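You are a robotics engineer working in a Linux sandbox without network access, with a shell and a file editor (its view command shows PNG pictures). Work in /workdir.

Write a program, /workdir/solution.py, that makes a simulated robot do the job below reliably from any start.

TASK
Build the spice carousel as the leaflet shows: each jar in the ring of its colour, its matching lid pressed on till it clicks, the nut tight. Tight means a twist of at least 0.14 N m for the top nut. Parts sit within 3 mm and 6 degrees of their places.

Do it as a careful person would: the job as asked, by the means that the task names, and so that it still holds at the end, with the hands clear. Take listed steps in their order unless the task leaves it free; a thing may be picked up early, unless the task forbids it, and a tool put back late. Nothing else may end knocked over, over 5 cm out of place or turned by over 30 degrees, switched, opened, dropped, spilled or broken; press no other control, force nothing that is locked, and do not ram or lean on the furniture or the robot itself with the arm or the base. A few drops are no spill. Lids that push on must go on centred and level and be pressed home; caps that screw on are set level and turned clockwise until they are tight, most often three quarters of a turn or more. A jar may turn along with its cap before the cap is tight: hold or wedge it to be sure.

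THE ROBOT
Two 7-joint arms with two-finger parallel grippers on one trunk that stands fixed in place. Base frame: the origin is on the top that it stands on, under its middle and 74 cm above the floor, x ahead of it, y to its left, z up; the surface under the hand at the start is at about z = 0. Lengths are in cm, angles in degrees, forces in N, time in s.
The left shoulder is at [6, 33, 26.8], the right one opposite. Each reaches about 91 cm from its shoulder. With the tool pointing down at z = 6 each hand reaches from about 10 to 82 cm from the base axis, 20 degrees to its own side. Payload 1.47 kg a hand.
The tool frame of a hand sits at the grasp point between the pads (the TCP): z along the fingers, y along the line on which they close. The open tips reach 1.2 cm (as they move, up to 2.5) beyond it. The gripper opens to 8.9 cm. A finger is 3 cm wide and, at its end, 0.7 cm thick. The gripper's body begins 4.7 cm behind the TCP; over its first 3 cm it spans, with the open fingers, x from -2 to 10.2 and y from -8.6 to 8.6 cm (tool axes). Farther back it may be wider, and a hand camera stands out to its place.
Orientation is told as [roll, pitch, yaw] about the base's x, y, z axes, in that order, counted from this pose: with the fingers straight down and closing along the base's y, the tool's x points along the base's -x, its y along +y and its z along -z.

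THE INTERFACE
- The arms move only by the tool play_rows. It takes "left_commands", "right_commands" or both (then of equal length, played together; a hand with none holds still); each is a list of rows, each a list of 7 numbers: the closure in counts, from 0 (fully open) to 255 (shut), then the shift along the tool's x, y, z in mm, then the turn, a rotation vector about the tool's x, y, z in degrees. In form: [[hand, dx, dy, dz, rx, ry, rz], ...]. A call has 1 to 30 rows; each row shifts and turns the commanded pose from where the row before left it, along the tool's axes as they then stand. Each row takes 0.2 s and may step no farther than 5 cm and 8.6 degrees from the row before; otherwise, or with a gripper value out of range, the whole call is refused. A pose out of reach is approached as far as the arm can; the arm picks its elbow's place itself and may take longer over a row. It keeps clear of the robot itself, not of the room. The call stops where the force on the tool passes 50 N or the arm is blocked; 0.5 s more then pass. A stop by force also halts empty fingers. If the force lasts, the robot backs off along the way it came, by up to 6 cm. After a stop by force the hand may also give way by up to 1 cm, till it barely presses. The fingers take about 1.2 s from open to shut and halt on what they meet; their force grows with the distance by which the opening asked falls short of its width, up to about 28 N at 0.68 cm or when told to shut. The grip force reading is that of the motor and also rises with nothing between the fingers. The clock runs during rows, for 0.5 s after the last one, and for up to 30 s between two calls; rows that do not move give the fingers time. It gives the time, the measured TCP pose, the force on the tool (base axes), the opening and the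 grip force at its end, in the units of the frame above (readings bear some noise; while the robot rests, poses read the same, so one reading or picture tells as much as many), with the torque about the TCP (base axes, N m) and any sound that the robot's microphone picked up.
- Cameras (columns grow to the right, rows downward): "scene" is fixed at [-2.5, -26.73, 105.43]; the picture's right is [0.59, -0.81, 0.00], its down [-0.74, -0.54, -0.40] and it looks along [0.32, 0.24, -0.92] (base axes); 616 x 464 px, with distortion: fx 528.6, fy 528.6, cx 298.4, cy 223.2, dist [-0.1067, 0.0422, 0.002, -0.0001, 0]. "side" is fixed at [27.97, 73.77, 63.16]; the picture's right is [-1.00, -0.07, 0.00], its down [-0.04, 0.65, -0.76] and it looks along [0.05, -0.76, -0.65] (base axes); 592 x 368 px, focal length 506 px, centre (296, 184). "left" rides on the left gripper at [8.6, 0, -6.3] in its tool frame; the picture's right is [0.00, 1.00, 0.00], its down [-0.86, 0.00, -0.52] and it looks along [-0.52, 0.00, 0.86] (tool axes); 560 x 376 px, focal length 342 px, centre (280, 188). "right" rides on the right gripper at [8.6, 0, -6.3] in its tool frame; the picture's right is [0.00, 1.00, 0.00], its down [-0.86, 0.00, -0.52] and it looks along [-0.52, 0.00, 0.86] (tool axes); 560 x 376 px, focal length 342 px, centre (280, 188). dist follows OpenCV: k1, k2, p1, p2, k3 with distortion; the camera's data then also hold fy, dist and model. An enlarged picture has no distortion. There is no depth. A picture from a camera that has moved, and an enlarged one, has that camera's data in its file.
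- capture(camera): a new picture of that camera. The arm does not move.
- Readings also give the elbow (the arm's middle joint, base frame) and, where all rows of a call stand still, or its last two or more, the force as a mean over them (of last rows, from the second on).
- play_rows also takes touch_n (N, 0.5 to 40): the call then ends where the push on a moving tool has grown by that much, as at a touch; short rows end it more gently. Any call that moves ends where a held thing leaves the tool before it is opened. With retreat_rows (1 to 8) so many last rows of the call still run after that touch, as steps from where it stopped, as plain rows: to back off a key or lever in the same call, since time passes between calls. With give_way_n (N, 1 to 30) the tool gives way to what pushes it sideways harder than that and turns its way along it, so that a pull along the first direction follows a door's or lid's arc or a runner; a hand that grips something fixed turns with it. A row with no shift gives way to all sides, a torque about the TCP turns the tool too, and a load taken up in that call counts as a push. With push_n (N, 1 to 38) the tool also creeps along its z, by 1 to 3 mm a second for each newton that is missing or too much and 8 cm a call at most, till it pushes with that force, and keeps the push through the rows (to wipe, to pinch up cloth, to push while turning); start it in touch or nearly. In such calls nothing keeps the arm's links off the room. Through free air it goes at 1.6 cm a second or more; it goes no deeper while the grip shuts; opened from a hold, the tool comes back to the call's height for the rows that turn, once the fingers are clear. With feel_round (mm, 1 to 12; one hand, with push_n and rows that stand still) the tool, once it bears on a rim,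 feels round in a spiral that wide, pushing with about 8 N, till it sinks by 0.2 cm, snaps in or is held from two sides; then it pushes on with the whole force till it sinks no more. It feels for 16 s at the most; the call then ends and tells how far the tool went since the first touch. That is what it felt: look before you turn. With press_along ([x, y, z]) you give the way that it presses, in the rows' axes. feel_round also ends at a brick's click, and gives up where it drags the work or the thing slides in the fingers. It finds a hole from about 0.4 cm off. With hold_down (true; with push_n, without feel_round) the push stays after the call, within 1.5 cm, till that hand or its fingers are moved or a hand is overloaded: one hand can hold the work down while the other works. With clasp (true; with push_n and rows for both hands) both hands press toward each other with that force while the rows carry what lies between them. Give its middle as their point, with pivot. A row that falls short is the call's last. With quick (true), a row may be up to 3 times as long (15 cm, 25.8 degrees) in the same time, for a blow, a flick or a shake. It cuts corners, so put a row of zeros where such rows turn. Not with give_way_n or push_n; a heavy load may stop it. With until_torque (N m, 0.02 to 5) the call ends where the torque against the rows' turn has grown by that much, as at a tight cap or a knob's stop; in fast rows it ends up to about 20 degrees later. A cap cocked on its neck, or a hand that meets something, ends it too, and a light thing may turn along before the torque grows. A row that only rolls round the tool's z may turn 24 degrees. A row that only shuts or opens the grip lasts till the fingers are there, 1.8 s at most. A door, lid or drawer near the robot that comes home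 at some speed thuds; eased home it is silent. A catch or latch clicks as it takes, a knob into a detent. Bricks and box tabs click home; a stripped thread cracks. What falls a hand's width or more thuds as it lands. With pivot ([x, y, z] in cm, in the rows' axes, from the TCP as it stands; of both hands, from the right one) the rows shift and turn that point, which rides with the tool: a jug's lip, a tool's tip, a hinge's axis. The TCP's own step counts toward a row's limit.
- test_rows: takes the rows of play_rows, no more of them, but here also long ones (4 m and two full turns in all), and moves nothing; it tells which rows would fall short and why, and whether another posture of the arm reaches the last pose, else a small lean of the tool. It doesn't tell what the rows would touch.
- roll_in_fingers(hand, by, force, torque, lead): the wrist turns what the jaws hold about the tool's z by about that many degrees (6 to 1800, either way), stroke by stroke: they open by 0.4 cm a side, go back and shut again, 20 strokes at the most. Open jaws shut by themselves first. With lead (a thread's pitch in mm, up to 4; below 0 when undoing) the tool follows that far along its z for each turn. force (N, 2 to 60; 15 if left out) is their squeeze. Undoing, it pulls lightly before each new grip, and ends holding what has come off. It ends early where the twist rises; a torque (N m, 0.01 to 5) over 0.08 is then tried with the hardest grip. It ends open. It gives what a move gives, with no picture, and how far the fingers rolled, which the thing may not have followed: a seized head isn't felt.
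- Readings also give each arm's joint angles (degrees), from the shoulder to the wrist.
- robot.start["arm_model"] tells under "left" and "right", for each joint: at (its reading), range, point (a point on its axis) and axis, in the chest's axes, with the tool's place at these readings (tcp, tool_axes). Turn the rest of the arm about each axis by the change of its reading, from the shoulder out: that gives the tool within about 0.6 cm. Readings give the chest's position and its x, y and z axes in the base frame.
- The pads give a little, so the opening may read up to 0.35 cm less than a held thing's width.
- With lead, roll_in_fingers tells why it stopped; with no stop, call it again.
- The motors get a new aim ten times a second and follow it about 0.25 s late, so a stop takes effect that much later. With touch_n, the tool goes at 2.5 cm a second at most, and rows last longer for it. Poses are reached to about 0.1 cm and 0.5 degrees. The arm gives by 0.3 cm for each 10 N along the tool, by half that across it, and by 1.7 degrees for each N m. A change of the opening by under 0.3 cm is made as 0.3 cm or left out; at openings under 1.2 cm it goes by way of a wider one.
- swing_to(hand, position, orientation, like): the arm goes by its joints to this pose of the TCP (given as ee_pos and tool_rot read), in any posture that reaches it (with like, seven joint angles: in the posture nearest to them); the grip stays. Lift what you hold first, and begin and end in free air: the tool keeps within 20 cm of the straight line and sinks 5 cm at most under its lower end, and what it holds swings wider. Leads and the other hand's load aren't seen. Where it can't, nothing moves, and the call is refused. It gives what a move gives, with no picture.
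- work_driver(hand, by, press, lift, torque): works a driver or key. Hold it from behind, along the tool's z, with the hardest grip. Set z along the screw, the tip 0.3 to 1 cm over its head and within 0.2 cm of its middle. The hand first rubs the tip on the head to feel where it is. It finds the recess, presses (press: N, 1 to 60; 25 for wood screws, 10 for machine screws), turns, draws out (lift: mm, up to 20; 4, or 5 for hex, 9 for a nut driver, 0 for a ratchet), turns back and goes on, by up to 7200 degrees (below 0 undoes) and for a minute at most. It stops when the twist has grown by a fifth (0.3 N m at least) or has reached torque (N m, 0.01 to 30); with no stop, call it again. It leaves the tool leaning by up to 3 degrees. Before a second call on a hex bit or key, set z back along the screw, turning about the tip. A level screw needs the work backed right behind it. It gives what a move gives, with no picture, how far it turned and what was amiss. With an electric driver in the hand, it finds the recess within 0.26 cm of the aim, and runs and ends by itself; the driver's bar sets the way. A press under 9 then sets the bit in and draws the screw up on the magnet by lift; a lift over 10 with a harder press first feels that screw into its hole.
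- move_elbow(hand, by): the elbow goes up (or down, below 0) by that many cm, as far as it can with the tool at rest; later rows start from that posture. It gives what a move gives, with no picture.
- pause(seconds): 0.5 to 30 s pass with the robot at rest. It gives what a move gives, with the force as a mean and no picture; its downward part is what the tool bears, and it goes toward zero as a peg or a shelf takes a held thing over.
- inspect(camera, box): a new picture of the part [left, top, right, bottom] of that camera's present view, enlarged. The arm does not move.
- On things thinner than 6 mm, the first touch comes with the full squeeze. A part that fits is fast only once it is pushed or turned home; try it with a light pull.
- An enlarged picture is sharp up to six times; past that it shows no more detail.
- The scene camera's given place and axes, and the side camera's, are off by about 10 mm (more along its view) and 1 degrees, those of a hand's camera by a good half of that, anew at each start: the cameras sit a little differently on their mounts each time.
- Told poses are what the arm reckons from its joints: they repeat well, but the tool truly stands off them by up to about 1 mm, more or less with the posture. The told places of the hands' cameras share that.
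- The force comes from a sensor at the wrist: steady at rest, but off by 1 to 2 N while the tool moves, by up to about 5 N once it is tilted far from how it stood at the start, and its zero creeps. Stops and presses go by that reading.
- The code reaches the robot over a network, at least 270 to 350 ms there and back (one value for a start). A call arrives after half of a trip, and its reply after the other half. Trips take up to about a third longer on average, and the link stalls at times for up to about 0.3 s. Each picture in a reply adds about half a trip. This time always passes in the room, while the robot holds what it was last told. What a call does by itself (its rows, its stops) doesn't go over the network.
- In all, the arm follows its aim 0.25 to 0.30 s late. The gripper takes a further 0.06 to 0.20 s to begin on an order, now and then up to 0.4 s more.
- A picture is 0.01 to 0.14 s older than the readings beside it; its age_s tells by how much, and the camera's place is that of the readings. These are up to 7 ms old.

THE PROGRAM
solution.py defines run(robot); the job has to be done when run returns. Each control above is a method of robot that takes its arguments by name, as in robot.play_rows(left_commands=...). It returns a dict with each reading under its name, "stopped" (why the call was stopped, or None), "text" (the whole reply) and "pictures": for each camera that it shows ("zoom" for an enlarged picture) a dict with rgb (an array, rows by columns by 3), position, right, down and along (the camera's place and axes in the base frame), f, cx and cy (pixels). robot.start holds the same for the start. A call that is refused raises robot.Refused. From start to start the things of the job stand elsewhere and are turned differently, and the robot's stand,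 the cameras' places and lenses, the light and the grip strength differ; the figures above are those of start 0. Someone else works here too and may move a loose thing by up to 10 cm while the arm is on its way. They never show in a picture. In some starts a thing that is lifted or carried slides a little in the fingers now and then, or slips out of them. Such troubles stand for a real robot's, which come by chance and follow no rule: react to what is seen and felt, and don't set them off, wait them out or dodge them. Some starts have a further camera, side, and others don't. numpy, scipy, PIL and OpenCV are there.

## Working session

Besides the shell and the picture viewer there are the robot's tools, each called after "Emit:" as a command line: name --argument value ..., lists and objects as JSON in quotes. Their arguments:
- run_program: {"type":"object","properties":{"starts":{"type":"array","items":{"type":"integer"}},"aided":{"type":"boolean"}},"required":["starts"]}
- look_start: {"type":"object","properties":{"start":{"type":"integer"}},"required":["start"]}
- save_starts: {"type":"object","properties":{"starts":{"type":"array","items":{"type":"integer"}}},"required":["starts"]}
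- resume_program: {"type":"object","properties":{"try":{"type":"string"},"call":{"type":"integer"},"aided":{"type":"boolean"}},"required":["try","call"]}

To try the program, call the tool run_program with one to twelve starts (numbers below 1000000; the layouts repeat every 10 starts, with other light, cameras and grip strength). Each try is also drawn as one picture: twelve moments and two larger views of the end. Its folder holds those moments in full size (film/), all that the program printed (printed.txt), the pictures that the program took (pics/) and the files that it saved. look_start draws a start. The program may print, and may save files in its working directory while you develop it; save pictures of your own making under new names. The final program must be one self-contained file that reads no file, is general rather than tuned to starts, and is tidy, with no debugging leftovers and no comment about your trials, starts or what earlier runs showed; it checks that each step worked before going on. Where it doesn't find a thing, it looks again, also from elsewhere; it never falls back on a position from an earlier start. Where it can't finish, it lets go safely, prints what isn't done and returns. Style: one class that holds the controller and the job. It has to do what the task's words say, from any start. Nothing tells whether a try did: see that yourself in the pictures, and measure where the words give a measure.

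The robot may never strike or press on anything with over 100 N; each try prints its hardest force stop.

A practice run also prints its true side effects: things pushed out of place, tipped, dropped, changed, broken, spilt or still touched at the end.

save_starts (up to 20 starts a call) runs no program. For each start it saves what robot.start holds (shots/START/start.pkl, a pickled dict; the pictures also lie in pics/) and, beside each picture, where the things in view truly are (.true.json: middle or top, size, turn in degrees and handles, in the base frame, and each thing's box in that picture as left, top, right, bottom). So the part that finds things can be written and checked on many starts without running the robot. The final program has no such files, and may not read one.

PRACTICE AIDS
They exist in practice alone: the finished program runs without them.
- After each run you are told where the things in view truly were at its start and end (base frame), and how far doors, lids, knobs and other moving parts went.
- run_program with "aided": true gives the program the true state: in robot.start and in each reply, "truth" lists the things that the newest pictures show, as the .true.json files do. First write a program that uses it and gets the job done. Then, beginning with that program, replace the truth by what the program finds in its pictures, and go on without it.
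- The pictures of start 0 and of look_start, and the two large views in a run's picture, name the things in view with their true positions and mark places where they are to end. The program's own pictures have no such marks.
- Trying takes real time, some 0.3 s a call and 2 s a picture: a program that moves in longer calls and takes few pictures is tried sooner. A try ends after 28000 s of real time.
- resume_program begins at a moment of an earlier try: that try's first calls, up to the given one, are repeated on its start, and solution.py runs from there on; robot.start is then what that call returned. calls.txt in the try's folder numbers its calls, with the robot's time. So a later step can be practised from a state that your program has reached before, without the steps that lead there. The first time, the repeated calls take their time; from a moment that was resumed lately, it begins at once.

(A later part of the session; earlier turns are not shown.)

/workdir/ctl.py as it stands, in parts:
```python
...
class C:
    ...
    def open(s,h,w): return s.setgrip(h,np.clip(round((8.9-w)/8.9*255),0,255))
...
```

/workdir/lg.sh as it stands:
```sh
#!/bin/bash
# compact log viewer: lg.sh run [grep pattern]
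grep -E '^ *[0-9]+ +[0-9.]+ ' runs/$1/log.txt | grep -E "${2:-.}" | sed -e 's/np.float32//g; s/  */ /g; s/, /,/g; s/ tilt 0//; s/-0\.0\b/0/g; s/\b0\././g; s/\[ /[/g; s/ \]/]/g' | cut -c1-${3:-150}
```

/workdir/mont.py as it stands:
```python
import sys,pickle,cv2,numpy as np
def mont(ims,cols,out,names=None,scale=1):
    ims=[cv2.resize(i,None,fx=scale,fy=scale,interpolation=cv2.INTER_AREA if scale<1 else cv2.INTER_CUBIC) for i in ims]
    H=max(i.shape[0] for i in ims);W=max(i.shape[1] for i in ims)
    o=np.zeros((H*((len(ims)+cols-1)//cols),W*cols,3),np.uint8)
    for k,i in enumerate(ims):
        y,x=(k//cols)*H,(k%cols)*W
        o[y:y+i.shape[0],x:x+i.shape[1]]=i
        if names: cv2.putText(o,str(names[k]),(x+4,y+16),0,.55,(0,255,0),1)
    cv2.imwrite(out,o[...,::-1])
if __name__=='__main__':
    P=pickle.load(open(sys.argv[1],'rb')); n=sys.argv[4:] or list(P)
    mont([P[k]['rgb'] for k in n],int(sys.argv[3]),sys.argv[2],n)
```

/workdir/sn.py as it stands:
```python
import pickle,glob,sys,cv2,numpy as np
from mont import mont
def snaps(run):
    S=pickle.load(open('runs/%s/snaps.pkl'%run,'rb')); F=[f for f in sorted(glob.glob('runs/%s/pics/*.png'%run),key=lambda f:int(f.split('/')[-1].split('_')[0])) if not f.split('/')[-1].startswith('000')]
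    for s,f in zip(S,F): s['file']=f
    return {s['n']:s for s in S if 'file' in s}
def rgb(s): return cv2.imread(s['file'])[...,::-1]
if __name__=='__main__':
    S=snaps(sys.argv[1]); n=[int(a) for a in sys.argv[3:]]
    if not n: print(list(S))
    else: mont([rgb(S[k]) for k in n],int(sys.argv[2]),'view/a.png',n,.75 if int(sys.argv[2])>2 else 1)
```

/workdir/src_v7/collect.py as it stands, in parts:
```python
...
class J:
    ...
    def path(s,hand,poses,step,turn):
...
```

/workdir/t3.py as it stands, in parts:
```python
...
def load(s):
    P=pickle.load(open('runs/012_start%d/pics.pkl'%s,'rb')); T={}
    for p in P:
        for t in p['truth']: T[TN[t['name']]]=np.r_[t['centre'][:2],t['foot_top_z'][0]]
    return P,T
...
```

```bash
cd /workdir && cat off.py; grep -n "    def " solution.py | sed 's/ *def //' | tr '\n' ' ' | cut -c1-5000; echo; sed -n '/def sight_held/,/def grasps/p' solution.py | head -150
```

```text
# offline replay helpers
import pickle,time,build,copy
from sn import snaps,rgb
from mont import mont
exec(build.src); exec(open('src/dev.py').read().split('class Spy')[0])
def log(*a): print(*a)
def job_at(s,things=None,mount=None):
    j=Carousel(Record(start=s['state'])); j.hand=s['hand']; j.things=copy.deepcopy(s['things'] if things is None else things); j.mount=dict(mount or s['mount']); j.rings=s['rings']; DEV.truth=s['truth']
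    return j
def view_at(j,s):
    j.hand=s['hand']; j.state=s['state']; j.robot=Record(capture=lambda camera:{'pictures':{camera:dict(s['pic'],rgb=rgb(s))}}); DEV.truth=s['truth']
    return j.look()
def surveyed(run):
    S=snaps(run); L=list(S.values()); j=job_at(L[min(14,len(L)-1)]); j.overviews=[view_at(j,s) for s in L[:14]]; return j,S
def show(v): return (cv2.cvtColor(v.lab,cv2.COLOR_Lab2RGB)*255).clip(0,255).astype(np.uint8)
def overlay(j,v,things,zoom=2,box=None):
    im=cv2.resize(show(v),None,fx=zoom,fy=zoom,interpolation=cv2.INTER_CUBIC)
    for t in things:
        for u in project(v,t.pos+j.outline(t,v,True)[0]@t.rot.T): cv2.circle(im,tuple(np.round((u+.5)*zoom-.5).astype(int)),1,(0,255,255),-1)
    return im if box is None else im[box[1]*zoom:box[3]*zoom,box[0]*zoom:box[2]*zoom]
260:__init__(self, robot): 271:reading(self, name): 274:pose(self): 281:call(self, control, **arguments): 299:play(self, steps, **options): 303:set_fingers(self, opening): 307:steps(self, poses, step): 332:move(self, *poses, step=None, **options): 343:shift(self, by, **options): 346:route(self, goal): 352:cruise(kind): 355:travel(self, goal): 358:can_reach(self, *poses): 365:withdraw(self): 370:guarded(self, pose, touch=5): 376:twisted(self): 379:untwist(self): 390:held_tilt(self): 393:park(self): 399:use(self, hand): 406:inside(self, points): 410:floor(self, pos): 413:room(self, poses, points, pos, but): 432:stances(self, hand, kind, pos, tilts, but, rises=(0.,)): 458:choose(self, stances, thing): 476:carry_pose(self, pos, tilt, yaw): 487:look(self): 498:remount(self, view): 513:blank(view, points): 516:cylinders(self, but=()): 520:visible(self, view, points, but=()): 524:flatten(view, height, middle, reach): 540:around(image, radius, order=0, width=.08): 549:detect(self, view, kind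, middle=(27., -5.), reach=(29., 60.), floor=FLOOR): 585:detect_fallen(self, view, kind, middle, reach): 608:pieces(self, thing, holes): 617:outline(self, thing, view, holes): 639:trace(self, thing, view, window): 662:adjust(self, things, marks, slack, calibrate): 702:slack(self, thing): 712:fit(self, things, windows=(.4, .3, .19, .12, .1), calibrate=False): 721:matches(self, thing): 724:best_fit(self, thing, starts): 736:shows(self, view, thing): 746:new_thing(found): 750:tint(self, thing, points, views): 763:colour_gaps(self, thing, views): 768:gather(self, found, reach): 786:explained(self, thing): 791:take_stock(self, found, least_match=0.): 816:upturn(self, lid): 824:take_fallen(self, name, views, place): 844:calibrate(self, found): 856:map_trays(self, views): 881:read_rings(self): 890:survey(self): 911:lose(self, thing): 914:views_of(self, place, turns=(140, 220)): 929:find(self, name): 952:sight(self, thing): 971:review(self, place): 980:movable(self): 983:base(self): 988:riders(self, thing): 993:seat(self, thing): 998:spin(self, table, view): 1008:sight_carousel(self, view, fresh, place=None): 1024:find_carousel(self): 1034:without_held(self, view): 1039:sight_held(self): 1057:grasps(self, thing): 1076:pick(self, thing): 1081:grasp(): 1113:suits(self, kind, hand, tilt): 1118:release(self, thing, state='loose'): 1122:free_spots(self, thing): 1140:choose_spot(self, grip, tilt, heading=None): 1154:set_down(self): 1164:pose(height): 1183:target(self, thing, height): 1192:aim(self, thing, fresh): 1209:holes(self, jar): 1217:bring(self, thing, tilt): 1236:lower(self, thing): 1262:roll(self, by, **options): 1266:tighten(self, nut): 1283:press(self, lid): 1307:check(self, thing): 1315:install(self, thing): 1343:in_the_way(self, thing): 1355:recover(self): 1372:fitted(self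, name): 1375:next_part(self, tries): 1385:assemble(self): 1408:finish(self): 1420:run(self): 

    def sight_held(self):
        """Measures how the held thing sits in the fingers, where it may have slid or swung; returns the view."""
        thing, view = self.held, self.look()
        thing.views, pos, rot = [view], thing.pos, thing.rot
        pads = view.pose[:3] + GRIPS[thing.kind].lead * thing.frame[:, 2]
        slides = [z * UP + x * unit(view.pose[5]) for x in (0, .5, -.5) for z in (0, -.35, .35, -.7, -1.1, -1.5, -2., -2.5)]
        thing.match = self.best_fit(thing, [(pos + slide, rot) for slide in slides[1:]])
        if thing.match < .62:
            swings = [turn(angle * thing.frame[:, 1]) for angle in (12, -12, 25, -25)]
            swung = [(pads + swing @ (pos - pads) + slide, swing @ rot) for swing, slide in product(swings, slides)]
            thing.match = self.best_fit(thing, swung)
        if thing.match < .45:
            thing.pos, thing.rot = pos, rot
        thing.offset, thing.attitude = (thing.pos - view.pose[:3]) @ thing.frame, thing.frame.T @ thing.rot
        return self.without_held(view)

    # ------------------------------------------------------------------ picking up and putting down

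    def grasps(self, thing):
```

```bash
cd /workdir && python3 - <<'E'
import glob,cv2,json,os
from mont import mont
fs=sorted(glob.glob('runs/027_start11094/pics/*_right.png'))
fs=[f for f in fs if 155<=int(os.path.basename(f)[:3])<=345]
print([os.path.basename(f)[:3] for f in fs])
ims=[];n=[]
for f in fs:
    j=json.load(open(f[:-3]+'json'))
    ims.append(cv2.imread(f)[...,::-1]);n.append(os.path.basename(f)[:3]+' '+str([round(x) for x in j['position']]))
mont(ims,7,'/tmp/p.png',n,.5)
E
```

```text
['157', '163', '166', '182', '185', '190', '193', '197', '200', '207', '210', '213', '217', '219', '234', '237', '241', '245', '249', '252', '258', '262', '265', '268', '271', '275', '279', '287', '291', '295', '298', '302', '307', '310', '314', '317', '321', '324', '328', '332', '338', '340']
```

View /tmp/p.png

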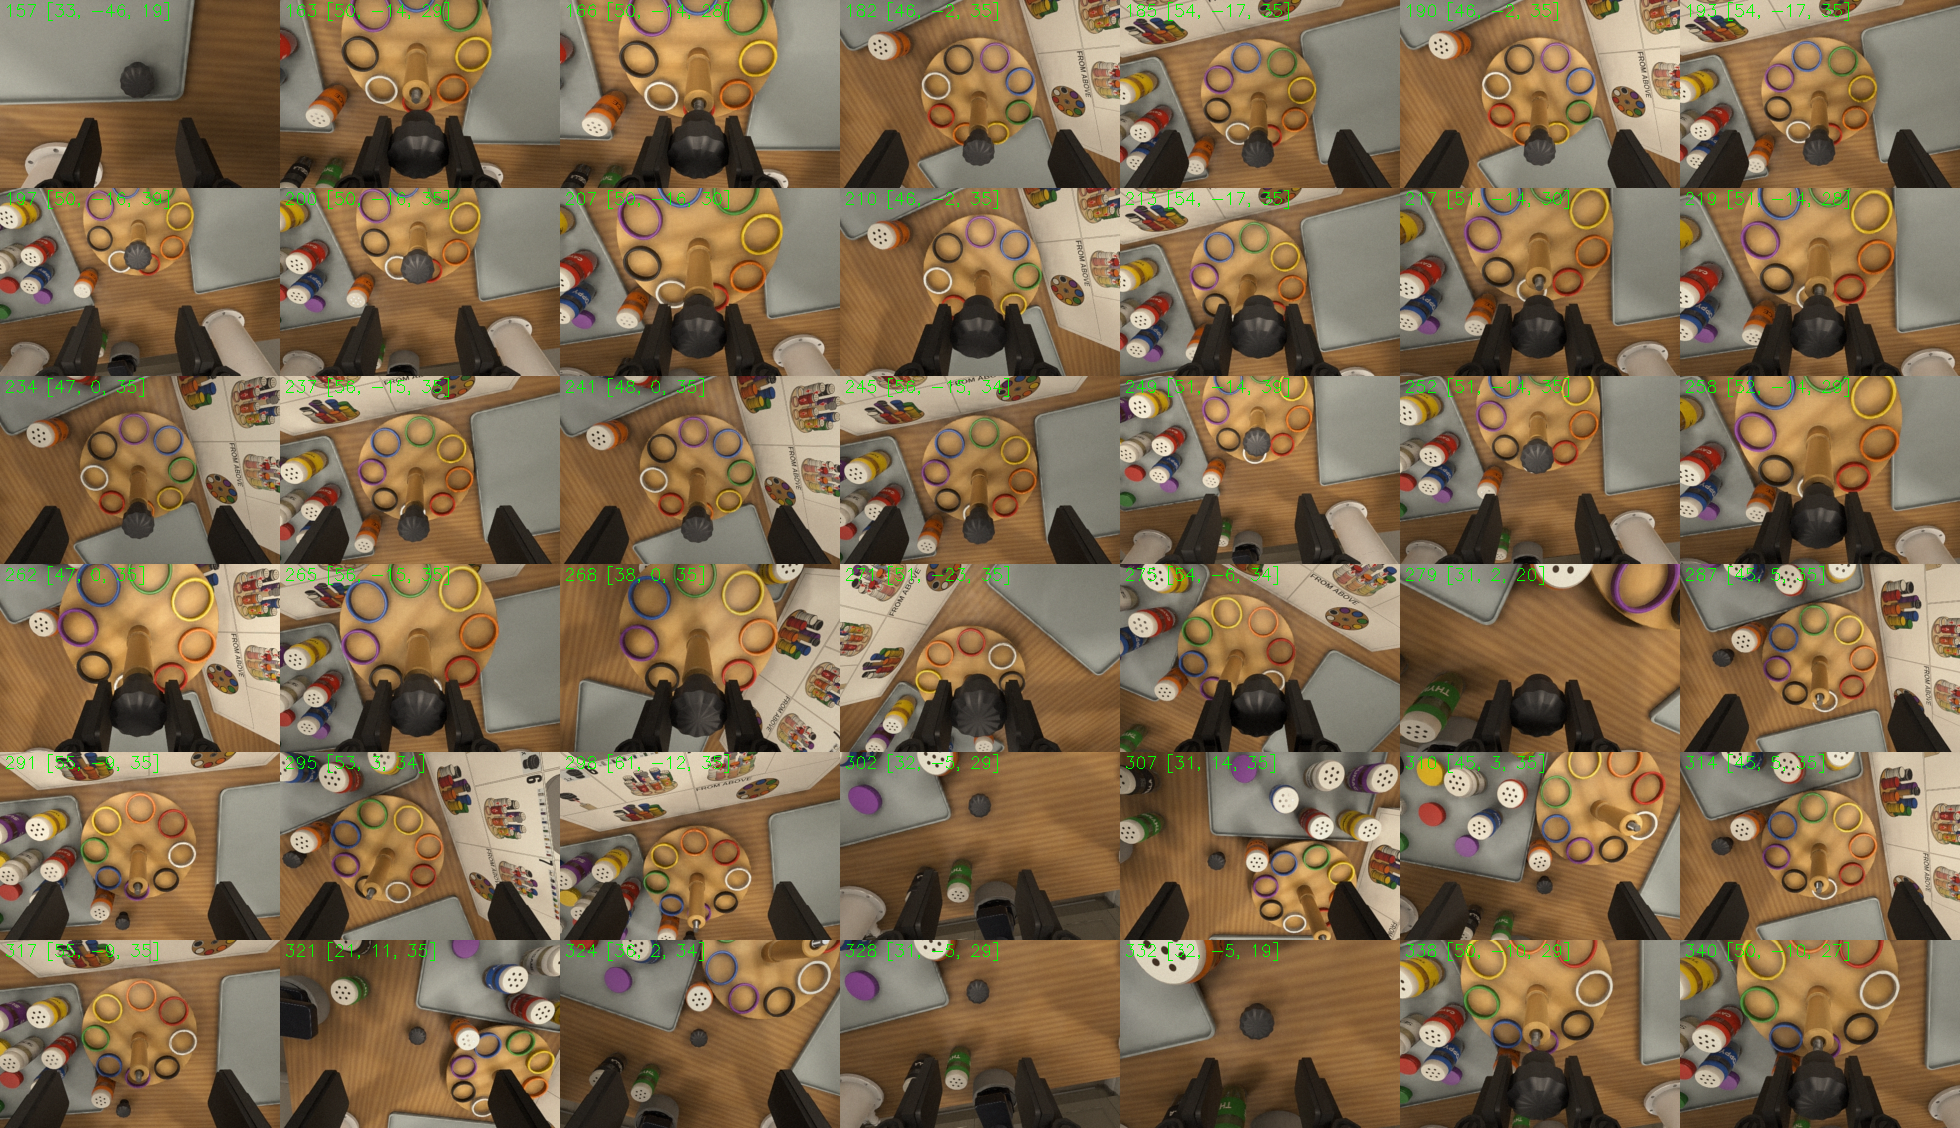

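```bash
cd /workdir && sed -n 260,404p solution.py
```

```text
    def __init__(self, robot):
        self.robot, self.state = robot, robot.start
        self.hand, self.held = 'right', None
        self.closure = dict.fromkeys(SIDE, 0)
        self.mount = {hand: np.zeros(7) for hand in SIDE}
        self.things, self.last_seen, self.rings = {}, {}, {}
        self.snags, self.clicked = [], False
        self.trays, self.leaflet = None, None

    # ------------------------------------------------------------------ moving

    def reading(self, name):
        return np.array(self.state[f'{self.hand}_{name}'], float)

    def pose(self):
        """The working hand's pose, with the yaw counted on through the wrist's whole range."""
        pose = np.r_[self.reading('ee_pos'), self.reading('tool_rot')]
        rough = bearing(SHOULDER[self.hand], pose) + SIDE[self.hand] * (self.reading('joint angles')[6] + 160)
        pose[5] = rough + wrap(pose[5] - rough)
        return pose

    def call(self, control, **arguments):
        """Runs a control, listens for a click and keeps track of the held thing."""
        try:
            self.state = getattr(self.robot, control)(**arguments)
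        except self.robot.Refused as refusal:
            raise RuntimeError(f'{control} was refused: {refusal}') from refusal
        self.clicked |= 'snap' in self.state['text']
        thing = self.held
        if thing:
            pose = self.pose()
            thing.frame = axes_of(pose)
            thing.pos, thing.rot = pose[:3] + thing.frame @ thing.offset, thing.frame @ thing.attitude
            if 'left the tool' in self.state['text'] or self.reading('opening') < GRIPS[thing.grip].width - 1.:
                self.release(thing)
                self.lose(thing)
                raise RuntimeError(f'the {thing.name} slipped out of the fingers')
        return self.state

    def play(self, steps, **options):
        rows = [[self.closure[self.hand], *map(float, step)] for step in steps]
        return self.call('play_rows', **{self.hand + '_commands': rows}, **options)

    def set_fingers(self, opening):
        self.closure[self.hand] = round(255 * (1 - opening / WIDEST))
        self.play(np.zeros((1, 6)))

    def steps(self, poses, step):
        """Rows through poses. They bend round the robot's stands, and a jar or lid round the rod."""
        keep_out = [(SHOULDER[self.hand], 24.), (np.zeros(3), 20.)]
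        if self.held and self.held.colour:
            keep_out.append((self.base().pos, 7.))
        path, t = [self.pose()], np.linspace(0, 1, 101)
        for goal in poses:
            line, along = path[-1] + np.outer(t, goal - path[-1]), unit(bearing(path[-1], goal))
            across = np.cross(UP, along)
            for centre, radius in keep_out:
                radius, aside = min(radius, *apart(line[[0, -1]], centre)), (line[:, :3] - centre) @ across
                needed = np.sqrt((radius ** 2 - ((line[:, :3] - centre) @ along) ** 2).clip(0))
                line[:, :3] += np.outer((needed - abs(aside)).clip(0), np.copysign(1, aside[50]) * across)
            swing = bearing(SHOULDER[self.hand], line)
            line[:, 5] += swing - swing[0] - t * (swing[-1] - swing[0])
            shifts = np.linalg.norm(np.diff(line[:, :3], axis=0), axis=1)
            turns = np.degrees(np.linalg.norm(np.diff(axes_of(line), axis=0), axis=(1, 2))) / np.sqrt(2)
            rows = np.r_[0., np.cumsum(np.maximum(shifts, turns / 1.8) / step + 1e-9)]
            marks = np.linspace(0, rows[-1], int(rows[-1]) + 2)[1:]
            path += list(np.transpose([np.interp(marks, rows, column) for column in line.T]))
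        path = np.array(path)
        axes = axes_of(path)
        return np.c_[10 * np.einsum('ni,nij->nj', np.diff(path[:, :3], axis=0), axes[:-1]),
                     Rotation.from_matrix(axes[:-1].transpose(0, 2, 1) @ axes[1:]).as_rotvec(degrees=True)]

    def move(self, *poses, step=None, **options):
        """Moves through poses. With touch_n, it returns False where the move ended short."""
        steps = self.steps(poses, step or (GRIPS[self.held.kind].step if self.held else 4.5))
        for first in range(0, len(steps), 30):
            stopped = self.play(steps[first:first + 30], **options)['stopped']
            if stopped or 'out of reach' in self.state['text'] and np.linalg.norm(self.pose()[:3] - poses[-1][:3]) > .5:
                if options:
                    return False
                raise RuntimeError(stopped or 'a pose was out of reach')
        return True

    def shift(self, by, **options):
        return self.move(self.pose() + np.r_[by, 0, 0, 0], **options)

    def route(self, goal):
        """The way to a pose over all that stands on the table."""
        start, level = self.pose(), self.cruise(self.held.kind if self.held else None)
        return [np.r_[pose[:2], level, pose[3:]] for pose in (start, goal) if pose[2] < level - .5] + [goal]

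    @staticmethod
    def cruise(kind):
        return CRUISE if kind in (None, 'jar') else max(CRUISE, GRIPS[kind].height + 19.5)

    def travel(self, goal):
        self.move(*self.route(goal))

    def can_reach(self, *poses):
        rows = [[self.closure[self.hand], *map(float, step)] for step in self.steps(self.route(poses[0]) + list(poses[1:]), 15.)]
        try:
            return 'fall short' not in self.robot.test_rows(**{self.hand + '_commands': rows})['text']
        except self.robot.Refused:
            return False

    def withdraw(self):
        """Draws the hand back along its fingers, up to the cruising height."""
        if self.pose()[2] < CRUISE - .5:
            self.move(backed(self.pose(), CRUISE))

    def guarded(self, pose, touch=5):
        """Goes down to a pose, and stops where the hand or its load meets something."""
        if not self.move(pose, step=.5, touch_n=touch):
            self.snags.append(pose)
            raise RuntimeError('the hand met something on its way down')

    def twisted(self):
        return not self.held and abs(self.reading('joint angles')[2]) > 70

    def untwist(self):
        """Takes a twisted or cramped arm by its joints to a good posture, over the middle of the table."""
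        goal = CENTRE[self.hand] + self.held_tilt()
        if self.can_reach(goal):
            self.travel(goal)
        else:
            self.shift(max(goal[2] - self.pose()[2], 1.) * UP, touch_n=10)
        with suppress(self.robot.Refused):
            self.state = self.robot.swing_to(hand=self.hand, position=goal[:3].tolist(), orientation=goal[3:].tolist(),
                                             like=POSTURE)

    def held_tilt(self):
        return np.array([0., 0., 0., 0., self.pose()[4] if self.held else 0., 0.])

    def park(self):
        goal = PARK[self.hand] + self.held_tilt()
        if self.twisted() or not self.can_reach(goal):
            self.untwist()
        self.travel(goal)

    def use(self, hand):
        if hand != self.hand:
            self.park()
            self.hand = hand

    # ------------------------------------------------------------------ choosing how to hold
```

```bash
cd /workdir && sed -n 476,512p solution.py; echo ...; sed -n 606,745p solution.py
```

```text
    def carry_pose(self, pos, tilt, yaw):
        """The pose that stands the held thing upright at pos."""
        axes = axes_of(np.r_[pos, 0, tilt, yaw])
        axis = axes @ self.held.attitude[:, 2]
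        lean = min(np.degrees(np.arccos(axis[2].clip(-1, 1))), 35.)
        axes = turn(lean * unit(bearing(np.zeros(3), axis) - 90)) @ axes
        angles = Rotation.from_matrix(axes @ np.diag([-1., 1., -1.])).as_euler('xyz', degrees=True)
        return np.r_[pos - axes @ self.held.offset, angles[:2], yaw + wrap(angles[2] - yaw)]

    # ------------------------------------------------------------------ pictures

    def look(self):
        """Takes a picture with the working hand's camera."""
        picture = self.robot.capture(camera=self.hand)['pictures'][self.hand]
        u, _, vt = np.linalg.svd(np.array([picture['right'], picture['down'], picture['along']]).T)
        rgb = cv2.GaussianBlur(picture['rgb'].astype(np.float32) / 255, (0, 0), .7)
        view = Record(hand=self.hand, pose=self.pose(), opening=self.reading('opening'),
                      lab=cv2.cvtColor(rgb, cv2.COLOR_RGB2Lab), centre=np.array([picture['cx'], picture['cy']]) - .5,
                      told=(np.array(picture['position'], float), u @ vt, picture['f']))
        self.remount(view)
        return view

    def remount(self, view):
        """Corrects a view's camera by the calibration, and marks what the fingers leave clear."""
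        place, axes, f = view.told
        mount = self.mount[view.hand]
        view.eye, view.axes, view.f = place + axes @ mount[:3], axes @ turn(mount[3:6]), f * (1 + mount[6])
        view.clear = np.zeros(view.lab.shape[:2], np.float32)
        view.clear[3:-3, 3:-3] = 1
        half, tip, slack = view.opening / 2, tip_depth(view.opening), .1 if mount.any() else .6
        for side in (-1, 1):
            section = [(half - slack, tip + slack), (half + 1.1 + slack, tip + slack),
                       (half - slack, tip - 4), (half + 2.5, tip - 4.5)]
            corners = np.array([(x, side * y, z) for x in (-1.5 - slack, 1.5 + slack) for y, z in section])
            self.blank(view, view.pose[:3] + corners @ axes_of(view.pose).T)

    @staticmethod
...
    # ------------------------------------------------------------------ fitting shapes to pictures

    def pieces(self, thing, holes):
        """The round shapes that a thing is made of or carries, with their places on it."""
        pieces = [(thing.kind, np.zeros(3))]
        if thing.kind == 'jar' and holes:
            pieces += [('hole', place) for place in np.vstack([np.zeros(3), HOLE_PITCH * unit(np.arange(0, 360, 60))])]
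        if thing.kind == 'turntable':
            pieces += [('ring', RING_PITCH * unit(45 * k)) for k in range(8)]
        return pieces + [(rider.kind, self.seat(rider)) for rider in self.riders(thing)]

    def outline(self, thing, view, holes):
        """Points on the edges of a thing that the view should show, their directions and outward normals."""
        eye, parts, solids = (view.eye - thing.pos) @ thing.rot, [], []
        for kind, place in self.pieces(thing, holes):
            for radius, height, side in SHAPES[kind].rims:
                out = unit(np.linspace(0, 360, int(np.clip(16 * radius, 8, 80)), endpoint=False))
                points = place + radius * out + height * UP
                facing = ((eye - points) * out).sum(1) / np.linalg.norm(eye - points, axis=1)
                parts.append(np.hstack([points, np.cross(UP, out), out])[side * facing >= .05 * abs(side)])
            for radius, bottom, top in SHAPES[kind].solids:
                solids.append((*place[:2], radius, place[2] + bottom, place[2] + top))
                if top - bottom > 1.2 and apart(eye, place) > 1.5 * radius:
                    spread = np.degrees(np.arccos(radius / apart(eye, place)))
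                    for out in unit(bearing(place, eye) + np.array([-spread, spread])):
                        heights = np.arange(bottom + .3, top - .2, .35)
                        parts.append([np.r_[place + radius * out + h * UP, UP, out] for h in heights])
        parts = np.vstack(parts)
        parts = parts[~hidden(parts[:, :3], eye, solids)]
        own = [thing.name] + [rider.name for rider in self.riders(thing)]
        parts = parts[self.visible(view, thing.pos + parts[:, :3] @ thing.rot.T, own)]
        return parts[:, :3], parts[:, 3:6], parts[:, 6:]

    def trace(self, thing, view, window):
        """Finds a thing's edges within a window (cm) of where they are expected."""
        points, along, out = self.outline(thing, view, holes=window < .2 and thing.state != 'held' and upright(thing))
        world = thing.pos + (points + thing.swell * out) @ thing.rot.T
        pixels = project(view, world)
        tangent = project(view, world + .01 * along @ thing.rot.T) - pixels
        tangent /= np.linalg.norm(tangent, axis=1, keepdims=True) + 1e-9
        normal = tangent[:, ::-1] * [1, -1]
        scale = view.f / np.linalg.norm(view.eye - (world.mean(0) if len(world) else thing.pos))
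        width = max(2., round(window * scale))
        steps = np.arange(-width - 1, width + 1.1, .5)
        lines = pixels[:, None] + steps[:, None] * normal[:, None]
        profile = sum(sample(view.lab, lines + k * tangent[:, None]) for k in (-1, 0, 1)) / 3
        slope, steps = np.linalg.norm(profile[:, 2:] - profile[:, :-2], axis=2), steps[2:-2]
        peak = (slope[:, 1:-1] >= slope[:, 2:]) & (slope[:, 1:-1] >= slope[:, :-2])
        best = np.argmax(peak * np.sqrt(slope[:, 1:-1]) * np.exp(-(steps / width) ** 2), axis=1)
        a, b, c = (slope[np.arange(len(best)), best + k] for k in range(3))
        offset = steps[best] + (.25 * (a - c) / np.minimum(a - 2 * b + c, -1e-6)).clip(-.5, .5)
        weight = ramp(b, .7, 3.) * (b >= np.maximum(a, c))
        return Record(thing=thing, view=view, points=points, out=out, normal=normal, weight=weight, soft=width / 3,
                      pixels=pixels + offset[:, None] * normal,
                      match=(ramp(b, .7, 1.5) * (weight > 0) * (abs(offset) < max(.8, .06 * scale))).sum() / max(len(b), 15))

    def adjust(self, things, marks, slack, calibrate):
        """One robust Gauss-Newton step of the things' poses, and maybe the camera mounts, toward the marks.

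        slack says how far each thing may stray from its prior: shift, turn and a swelling of its radii.
        """
        first = {id(t): 14 + 7 * k for k, t in enumerate(things)}
        strayed = np.concatenate([self.mount[hand] * calibrate for hand in SIDE] + [t.strayed for t in things])
        mount_slack = np.array([1., 1., 1.5, 1., 1., 1., .002]) if calibrate else np.full(7, 1e-6)
        prior = np.concatenate([mount_slack] * 2 + [slack(t) for t in things]) ** -2.
        blocks = []
        for m in marks:
            thing, view = m.thing, m.view
            arm = (m.points + thing.swell * m.out) @ thing.rot.T
            q = (thing.pos + arm - view.eye) @ view.axes
            lateral = (m.normal * q[:, :2]).sum(1) / q[:, 2]
            by_q = view.f / q[:, 2:] * np.c_[m.normal, -lateral]
            by_world = by_q @ view.axes.T
            jacobian = np.c_[-by_q, np.radians(np.cross(by_q, q)), view.f * lateral, by_world @ thing.frame,
                             np.radians(np.cross(arm, by_world)) @ thing.frame, (by_world * (m.out @ thing.rot.T)).sum(1)]
            columns = np.r_[np.arange(7) + 7 * (view.hand == 'right'), np.arange(7) + first[id(thing)]]
            miss = (m.normal * (project(view, thing.pos + arm) - m.pixels)).sum(1)
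            blocks.append((jacobian, columns, miss, m.weight * 2 / np.sqrt(1 + m.weight.sum() / 20), m.soft))
        step = np.zeros(len(prior))
        for _ in range(5):
            hessian, gradient = np.diag(prior), prior * strayed
            for jacobian, columns, miss, weight, soft in blocks:
                weighted = jacobian.T * weight / (1 + ((miss + jacobian @ step[columns]) / soft) ** 2)
                hessian[np.ix_(columns, columns)] += weighted @ jacobian
                gradient[columns] += weighted @ miss
            step = -np.linalg.solve(hessian, gradient)
        for thing in things:
            change = step[first[id(thing)]:][:7]
            thing.strayed = thing.strayed + change
            thing.pos, thing.rot = thing.pos + thing.frame @ change[:3], turn(thing.frame @ change[3:6]) @ thing.rot
            thing.swell += change[6]
        if calibrate:
            self.mount = {hand: self.mount[hand] + step[7 * k:7 * k + 7] for k, hand in enumerate(SIDE)}
            for view in {id(m.view): m.view for m in marks}.values():
                self.remount(view)

    def slack(self, thing):
        if thing.state == 'held':
            return np.array([.3, .05, .3, .2, .5, 2., .02] if thing.kind == 'sleeve' else [.1, .05, .3, .7, 3., 2., .02])
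        if thing.state == 'fitted':
            rocking = .8 if any(t.kind == 'jar' and t.state == 'fitted' for t in self.things.values()) else .05
            return np.array([.3, .3, .06, rocking, rocking, 10., .02])
        if not upright(thing):
            return np.array([1., 1., .4, 6., 6., 10., .03])
        return np.array([1., 1., .02 if thing.kind == 'foot' else .25 if self.trays is None else .07, .01, .01, 10., .03])

    def fit(self, things, windows=(.4, .3, .19, .12, .1), calibrate=False):
        """Fits things to the views that show them; returns the share of edges matched in the last one."""
        for thing in things:
            thing.strayed, thing.swell = np.zeros(7), 0.
        for window in windows:
            marks = [self.trace(thing, view, window) for thing in things for view in thing.views]
            self.adjust(things, marks, self.slack, calibrate)
        return self.matches(things[-1])[-1]

    def matches(self, thing):
        return [self.trace(thing, view, .15).match for view in thing.views]

    def best_fit(self, thing, starts):
        """Fits a thing from its pose and, unless that matches well, from others (pos, rot); keeps the best."""
        known, fits = thing.pos, []
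        for thing.pos, thing.rot in [(thing.pos, thing.rot), *starts]:
            match = self.fit([thing])
            fits.append(Record(match=match, pos=thing.pos, rot=thing.rot))
            if match > .92:
                break
        best = max(fits, key=lambda fit: fit.match - .03 * np.linalg.norm(fit.pos - known) + .1 * (fit is fits[0]))
        thing.pos, thing.rot = best.pos, best.rot
        return best.match

    def shows(self, view, thing):
        """Whether a view shows a thing where it is thought to be; None if too little of it would show."""
        probe = Record(**{**vars(thing), 'views': [view]})
        if len(self.outline(probe, view, holes=False)[0]) < 30:
            return None
        return bool(self.fit([probe]) > .35 and apart(probe.pos, thing.pos) < (.5 if thing.state == 'fitted' else 1.))

    # ------------------------------------------------------------------ telling things and colours apart

    @staticmethod
```

```bash
cd /workdir && sed -n 911,1038p solution.py; sed -n 1057,1086p solution.py
```

```text
    def lose(self, thing):
        self.last_seen[thing.name] = footing(self.things.pop(thing.name))

    def views_of(self, place, turns=(140, 220)):
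        """Views of a place from several sides, with the nearer hand unless the working one holds something."""
        if not self.held:
            self.use(min(SIDE, key=lambda hand: abs(apart(place, SHOULDER[hand]) - 30) - 8 * (hand == self.hand)))
            self.set_fingers(WIDEST)
        arounds = list(range(60, 280, 40))
        for wanted in turns:
            for around in sorted(arounds, key=lambda a: abs(a - wanted)):
                arounds.remove(around)
                pose = viewpoint(place, 37, bearing(SHOULDER[self.hand], place) + SIDE[self.hand] * around, 10)
                if apart(pose, SHOULDER[self.hand]) > 20 and pose[1] > WALL + 14 and self.can_reach(pose):
                    self.travel(pose)
                    yield self.without_held(self.look())
                    break

    def find(self, name):
        """The thing of this name. If it isn't known, looks round where it was and then all over the table."""
        if name in self.things:
            return self.things[name]
        kind, near, found, every_view = name.split()[-1], self.last_seen.get(name, np.array([30., 0., 0.])), [], []
        places = sorted((np.array([x, y, 0.]) for x in (15, 30, 44) for y in range(-45, 46, 18)), key=lambda p: apart(p, near))
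        for place in [near] + places:
            views = list(self.views_of(place))
            every_view += views
            found += [f for view in views for f in self.detect(view, kind)]
            self.take_stock(found, least_match=.47)
            if name not in self.things and kind + ' across' in GRIPS and len(views) > 1:
                self.take_fallen(name, views, place)
            if name in self.things:
                return self.things[name]
        # Something else may have been taken for it, so all loose things are named afresh.
        for thing in self.movable():
            self.lose(thing)
        self.take_stock([f for view in every_view for other in KINDS for f in self.detect(view, other)], least_match=.47)
        if name not in self.things:
            raise LookupError(f'the {name} is nowhere to be seen')
        return self.things[name]

    def sight(self, thing):
        """Checks from close by that a loose thing and its neighbours are where they were, and refines its place."""
        view, known = self.look(), thing.pos
        finds = self.detect(view, thing.kind, known, (1.5, 1.5), known[2]) if upright(thing) else []
        thing.views = thing.views[-1:] + [view]
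        match = self.best_fit(thing, [(found.pos, thing.rot) for found in finds])
        near = [t for t in self.movable() if t is not thing and apart(t.pos, known) < 16 and view.pose[2] > 20]
        gone = [t for t in near if self.shows(view, t) is False]
        if match < (.35 if not upright(thing) else .45 if finds else .65) or apart(thing.pos, known) > 1.:
            gone.append(thing)
        for other in gone:
            self.lose(other)
        if gone:
            raise RuntimeError(f'the {gone[-1].name} is not where it was')
        if thing.kind == 'lid' and upright(thing) and self.upturn(thing):
            raise RuntimeError(f'the {thing.name} is upside down')
        if apart(thing.pos, known) > .5:
            raise RuntimeError(f'the {thing.name} has been moved')

    def review(self, place):
        """After a surprise, looks again at the carousel and at the loose things round a place."""
        self.find_carousel()
        views = list(self.views_of(place))
        for thing in self.movable():
            verdicts = [self.shows(view, thing) for view in views if apart(thing.pos, place) < 25]
            if False in verdicts and True not in verdicts:
                self.lose(thing)

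    def movable(self):
        return [t for t in self.things.values() if t.state == 'loose' and t.kind != 'foot']

    def base(self):
        """The part that the carousel's places are counted from."""
        table = self.things.get('turntable')
        return table if table and table.state == 'fitted' else self.things['foot']

    def riders(self, thing):
        if thing.state != 'fitted' or thing is not self.base():
            return []
        return [t for t in self.things.values() if t.state == 'fitted' and t is not thing]

    def seat(self, thing):
        """A part's home in the base's axes."""
        aside = RING_PITCH * unit(self.rings[thing.colour]) if thing.colour else 0.
        return aside + (SEATS[thing.kind].home - SEATS[self.base().kind].home) * UP

    def spin(self, table, view):
        """How the turntable is turned, by where the view shows the rings' colours."""
        yaws, circle, score = np.arange(0, 360, 1.5), unit(np.arange(0, 360, 15)), 0
        for colour, angle in self.rings.items():
            middles = table.pos + RING_PITCH * unit(yaws + angle) + 1.8 * UP
            pixels = project(view, middles[:, None] + np.multiply.outer([2.43, 3.], circle)[:, None])
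            on, off = ramp(colour_gap(sample(view.lab, pixels), colour), 1.2, .6)
            score += ((on - off) * sample(view.clear, pixels).min(0)).sum(1)
        return yaws[np.argmax(score)]

    def sight_carousel(self, view, fresh, place=None):
        """Fits the carousel to a view, and to the ones before unless it may have stirred; tells whether it is there."""
        base = self.base()
        before = dict(vars(base))
        base.views = ([] if fresh else base.views[-3:]) + [view]
        if fresh:
            base.pos = np.r_[(base.pos if place is None else place)[:2], SEATS[base.kind].home]
            base.rot = turn(self.spin(base, view) * UP) if base.kind == 'turntable' else np.eye(3)
        match = self.fit([base])
        if match < .35:
            vars(base).update(before)
            return False
        for rider in self.riders(base):
            rider.pos, rider.rot = base.pos + base.rot @ self.seat(rider), base.rot
        return True

    def find_carousel(self):
        """Measures where the carousel stands from two sides, wherever it has got to; returns the last view."""
        base, seen = self.base(), False
        for view in self.views_of(base.pos, (140, 220, 100, 260, 180)):
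            if seen and self.sight_carousel(view, fresh=False):
                return view
            finds = self.detect(view, base.kind, base.pos, (13, 13), SEATS[base.kind].home)
            seen = any(self.sight_carousel(view, True, place) for place in [found.pos for found in finds[:2]] + [base.pos])
        raise RuntimeError('the carousel is not to be seen')

    def without_held(self, view):
        for solid in SHAPES[self.held.kind].solids if self.held else ():
            self.blank(view, hull(self.held.pos, self.held.rot, solid, .12))
        return view

    def grasps(self, thing):
        """The ways to take a loose thing. Those cost more that leave it to be set down and taken again."""
        kind, but, stances = thing.kind, (thing.name,), []
        rises = (0., .35, .7) if kind == 'lid' or lying(thing) else (0.,)
        if not lying(thing):
            tilts = GRIPS[kind].tilts if upright(thing) else (-33, 57)
            for stance in (s for hand in SIDE for s in self.stances(hand, kind, footing(thing), tilts, but, rises)):
                stance.cost += 4 * (upright(thing) and not self.suits(kind, stance.hand, stance.tilt))
                stances.append(Record(at=None, **vars(stance)))
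            return stances
        heading = bearing(np.zeros(3), thing.rot[:, 2])
        for hand, (name, yaw) in product(SIDE, ((kind + ' across', heading), (kind + ' lengthwise', heading + 90))):
            for at in GRIPS[name].at if name in GRIPS else ():
                for stance in self.stances(hand, name, footing(thing, at), GRIPS[name].tilts, but, rises):
                    if abs(wrap(stance.yaw - yaw, 180)) <= 2.5:
                        stance.cost += 4 * (not rightable(thing.rot[:, 2] @ axes_of(stance.pose))) + (at < length(thing) * .55)
                        stances.append(Record(at=at, **vars(stance)))
        return stances

    def pick(self, thing):
        """Takes a loose thing and lifts it; returns the tilt of the tool."""
        stance = self.choose(self.grasps(thing), thing)
        grip = GRIPS[stance.grip]

        def grasp():
            return grasp_pose(stance.grip, footing(thing, stance.at) + stance.rise * UP, stance.tilt, stance.yaw)

        self.set_fingers(grip.opening)
        thing.views, above = [], viewpoint(footing(thing), 34, stance.yaw, 0)
        low = min(footing(thing)[2] + 11.3, grasp()[2] + 9.)
```

```bash
cd /workdir && for r in runs/02[2-58]_*; do b=$(basename $r); [ -f $r/log.txt ] && { echo -n "${b#0} "; ./lg.sh $b 'held nut' 200 | sed -e 's/.*held nut//; s/ tilt.*//; s/ op [0-9.]*//; s/ d \[[^]]*\]//' | head -2 | tr '\n' '|'; echo; }; done; cat sn.py
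```

```text
22_start20  m .93 off [.1 .15 3.31] lean [.2,0] err [.05,-.04,.21]| m .89 off [-.05 .14 3.51] lean [-.8,.0] err [-.15,-.1,-.04]|
22_start22  m .90 off [-.09 -.03 3.19] lean [1.2,-.2] err [.15,.05,-.03]| m .90 off [-.06 -.08 3.21] lean [.1,-.2] err [.27,.02,.03]|
22_start41  m .85 off [-.11 -.08 3.51] lean [.5,.2] err [-.29,.11,-.26]| m .86 off [-.06 -.14 3.38] lean [.3,.1] err [-.18,.15,-.1]|
22_start43  m .92 off [-.04 .13 3.16] lean [.4,-.4] err [0,-.12,.11]| m .92 off [-.01 .13 3.16] lean [-.2,-.3] err [.01,-.08,.12]|
22_start44 
22_start45  m .96 off [.06 -.05 3.23] lean [1.4,.3] err [.3,.06,.09]| m .94 off [.11 -.02 3.13] lean [0,.4] err [.32,.0,.19]|
22_start46  m .97 off [-.05 -.13 3.35] lean [.2,.5] err [-.04,.15,.02]| m .83 off [.1 -.2 3.14] lean [1.1,.1] err [.13,.14,.16]|
22_start48  m .93 off [.09 -.12 3.29] lean [.9,.2] err [.16,.11,.03]| m .88 off [.12 -.15 3.21] lean [.5,.0] err [.2,.14,.06]|
23_start22 
23_start27 
23_start28 
23_start41 
23_start43 
23_start44 
23_start45 
23_start46 
24_start50  m .88 off [.01 -.17 3.32] lean [1.4,.3] err [.06,.28,-.06]| m .89 off [.04 -.19 3.32] lean [-.2,-.3] err [.09,.29,-.09]|
24_start51  m .82 off [.1 -.01 3.06] lean [1.5,.1] err [.22,.02,.19]| m .84 off [-.02 -.03 3.25] lean [-.6,0] err [.05,.02,.02]|
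24_start52 
24_start53  m .96 off [-.01 .01 3.4] lean [.2,-.1] err [.06,-.06,-.02]| m .93 off [.05 .01 3.29] lean [.0,-.2] err [.11,-.03,.09]|
24_start54  m .94 off [.06 .05 3.23] lean [.3,-.3] err [.11,-.07,.15]| m .88 off [-.07 .07 3.33] lean [-.5,.3] err [.01,-.12,.06]|
24_start55 
24_start56  m .86 off [.22 -.16 2.99] lean [1.6,.5] err [.25,.17,.32]| m .85 off [.16 -.19 2.97] lean [.1,.1] err [.28,.15,.33]|
24_start57  m .91 off [.06 .22 3.08] lean [.5,-.3] err [-.15,-.29,.35]| m .92 off [.14 .24 2.97] lean [.3,.3] err [0,-.28,.42]|
24_start58  m .93 off [-.01 -. 3.25] lean [.3,-.7] err [.16,0,.12]| m .93 off [-.07 -.01 3.33] lean [-.6,.1] err [.12,-.02,.05]|
24_start59  m .93 off [-.02 .03 3.3] lean [.3,.1] err [-.21,-.05,.03]| m .93 off [-.02 .01 3.32] lean [0,.4] err [-.16,-.05,.05]|
24_start60  m .90 off [-.13 .17 3.34] lean [-.2,-.6] err [-.18,-.14,-.01]| m .89 off [-.23 .17 3.49] lean [-1.1,.0] err [-.32,-.23,-.22]|
24_start61  m .85 off [-.1 .18 3.22] lean [-.2,-.4] err [-.07,-.22,.13]| m .95 off [.07 .21 3.03] lean [1.0,-.1] err [.16,-.19,.38]|
25_start52  m .89 off [-.02 .15 3.31] lean [.6,-.1] err [-.1,-.07,.12]| m .96 off [-.01 .13 3.27] lean [.2,.3] err [-.08,-.07,.12]|
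25_start55  m .93 off [-.03 -.07 3.39] lean [.3,-.3] err [.03,.1,-.04]| m .86 off [-.04 -.07 3.42] lean [-.1,.1] err [-.02,.04,-.15]|
25_start62  m .82 off [-.09 .02 3.43] lean [.7,-.3] err [-.07,.11,-.15]| m .76 off [-.1 -.05 3.44] lean [-.6,0] err [-.09,.12,-.15]|
25_start63  m .82 off [-.02 .06 3.27] lean [.4,.1] err [-.07,-.05,.18]| m .82 off [-.02 .08 3.28] lean [-.1,.0] err [-.05,0,.16]|
25_start64  m .92 off [.05 .17 3.12] lean [.7,-.2] err [-.1,-.11,.17]| m .97 off [.06 .17 3.1] lean [-.1,-.1] err [-.11,-.11,.22]|
25_start65  m .77 off [-.15 .03 3.4] lean [.8,-.2] err [.04,.09,.02]| m .82 off [-.15 -.04 3.5] lean [-1.0,.7] err [-.07,.14,-.19]|
25_start66  m .85 off [-.08 .04 3.29] lean [1.3,0] err [-.01,-.01,.08]| m .79 off [-.07 .05 3.3] lean [-.5,.1] err [-.02,-.08,.03]|
25_start67  m .97 off [.03 -.15 3.2] lean [1.2,-.3] err [.03,.18,0]| m .89 off [-.01 -.15 3.25] lean [-.5,.0] err [-.05,.18,-.01]|
25_start68  m .93 off [.02 .02 3.26] lean [.2,.0] err [-.21,-.06,.13]| m .93 off [. .04 3.28] lean [.2,-.3] err [-.22,-.02,.12]|
25_start69  m 1.00 off [.01 .1 3.33] lean [.6,-.8] err [-.07,-.02,.02]| m .89 off [.03 .06 3.36] lean [-.5,0] err [-.15,-.04,.02]|
25_start70  m .91 off [-.03 .16 3.31] lean [.2,.1] err [.07,-.12,.18]| m .83 off [-.02 .17 3.32] lean [.1,-.1] err [.03,-.1,.1]|
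25_start71  m .93 off [-.05 -.09 3.29] lean [.9,.5] err [.22,.17,.07]| m .91 off [-.05 -.14 3.31] lean [-.1,.0] err [.13,.23,.02]|
28_start11094  m .89 off [.05 .15 3.11] lean [.9,.1] err [-.06,-.14,.2]| m .93 off [.05 .18 3.14] lean [-.2,.2] err [-.11,-.21,.24]|
28_start9092  m .78 off [-.02 .03 3.21] lean [.8,-.4] err [.22,-.07,.19]| m .79 off [-.02 .03 3.25] lean [-.1,.1] err [.15,-.12,.13]|
import pickle,glob,sys,cv2,numpy as np
from mont import mont
def snaps(run):
    S=pickle.load(open('runs/%s/snaps.pkl'%run,'rb')); F=[f for f in sorted(glob.glob('runs/%s/pics/*.png'%run),key=lambda f:int(f.split('/')[-1].split('_')[0])) if not f.split('/')[-1].startswith('000')]
    for s,f in zip(S,F): s['file']=f
    return {s['n']:s for s in S if 'file' in s}
def rgb(s): return cv2.imread(s['file'])[...,::-1]
if __name__=='__main__':
    S=snaps(sys.argv[1]); n=[int(a) for a in sys.argv[3:]]
    if not n: print(list(S))
    else: mont([rgb(S[k]) for k in n],int(sys.argv[2]),'view/a.png',n,.75 if int(sys.argv[2])>2 else 1)
```

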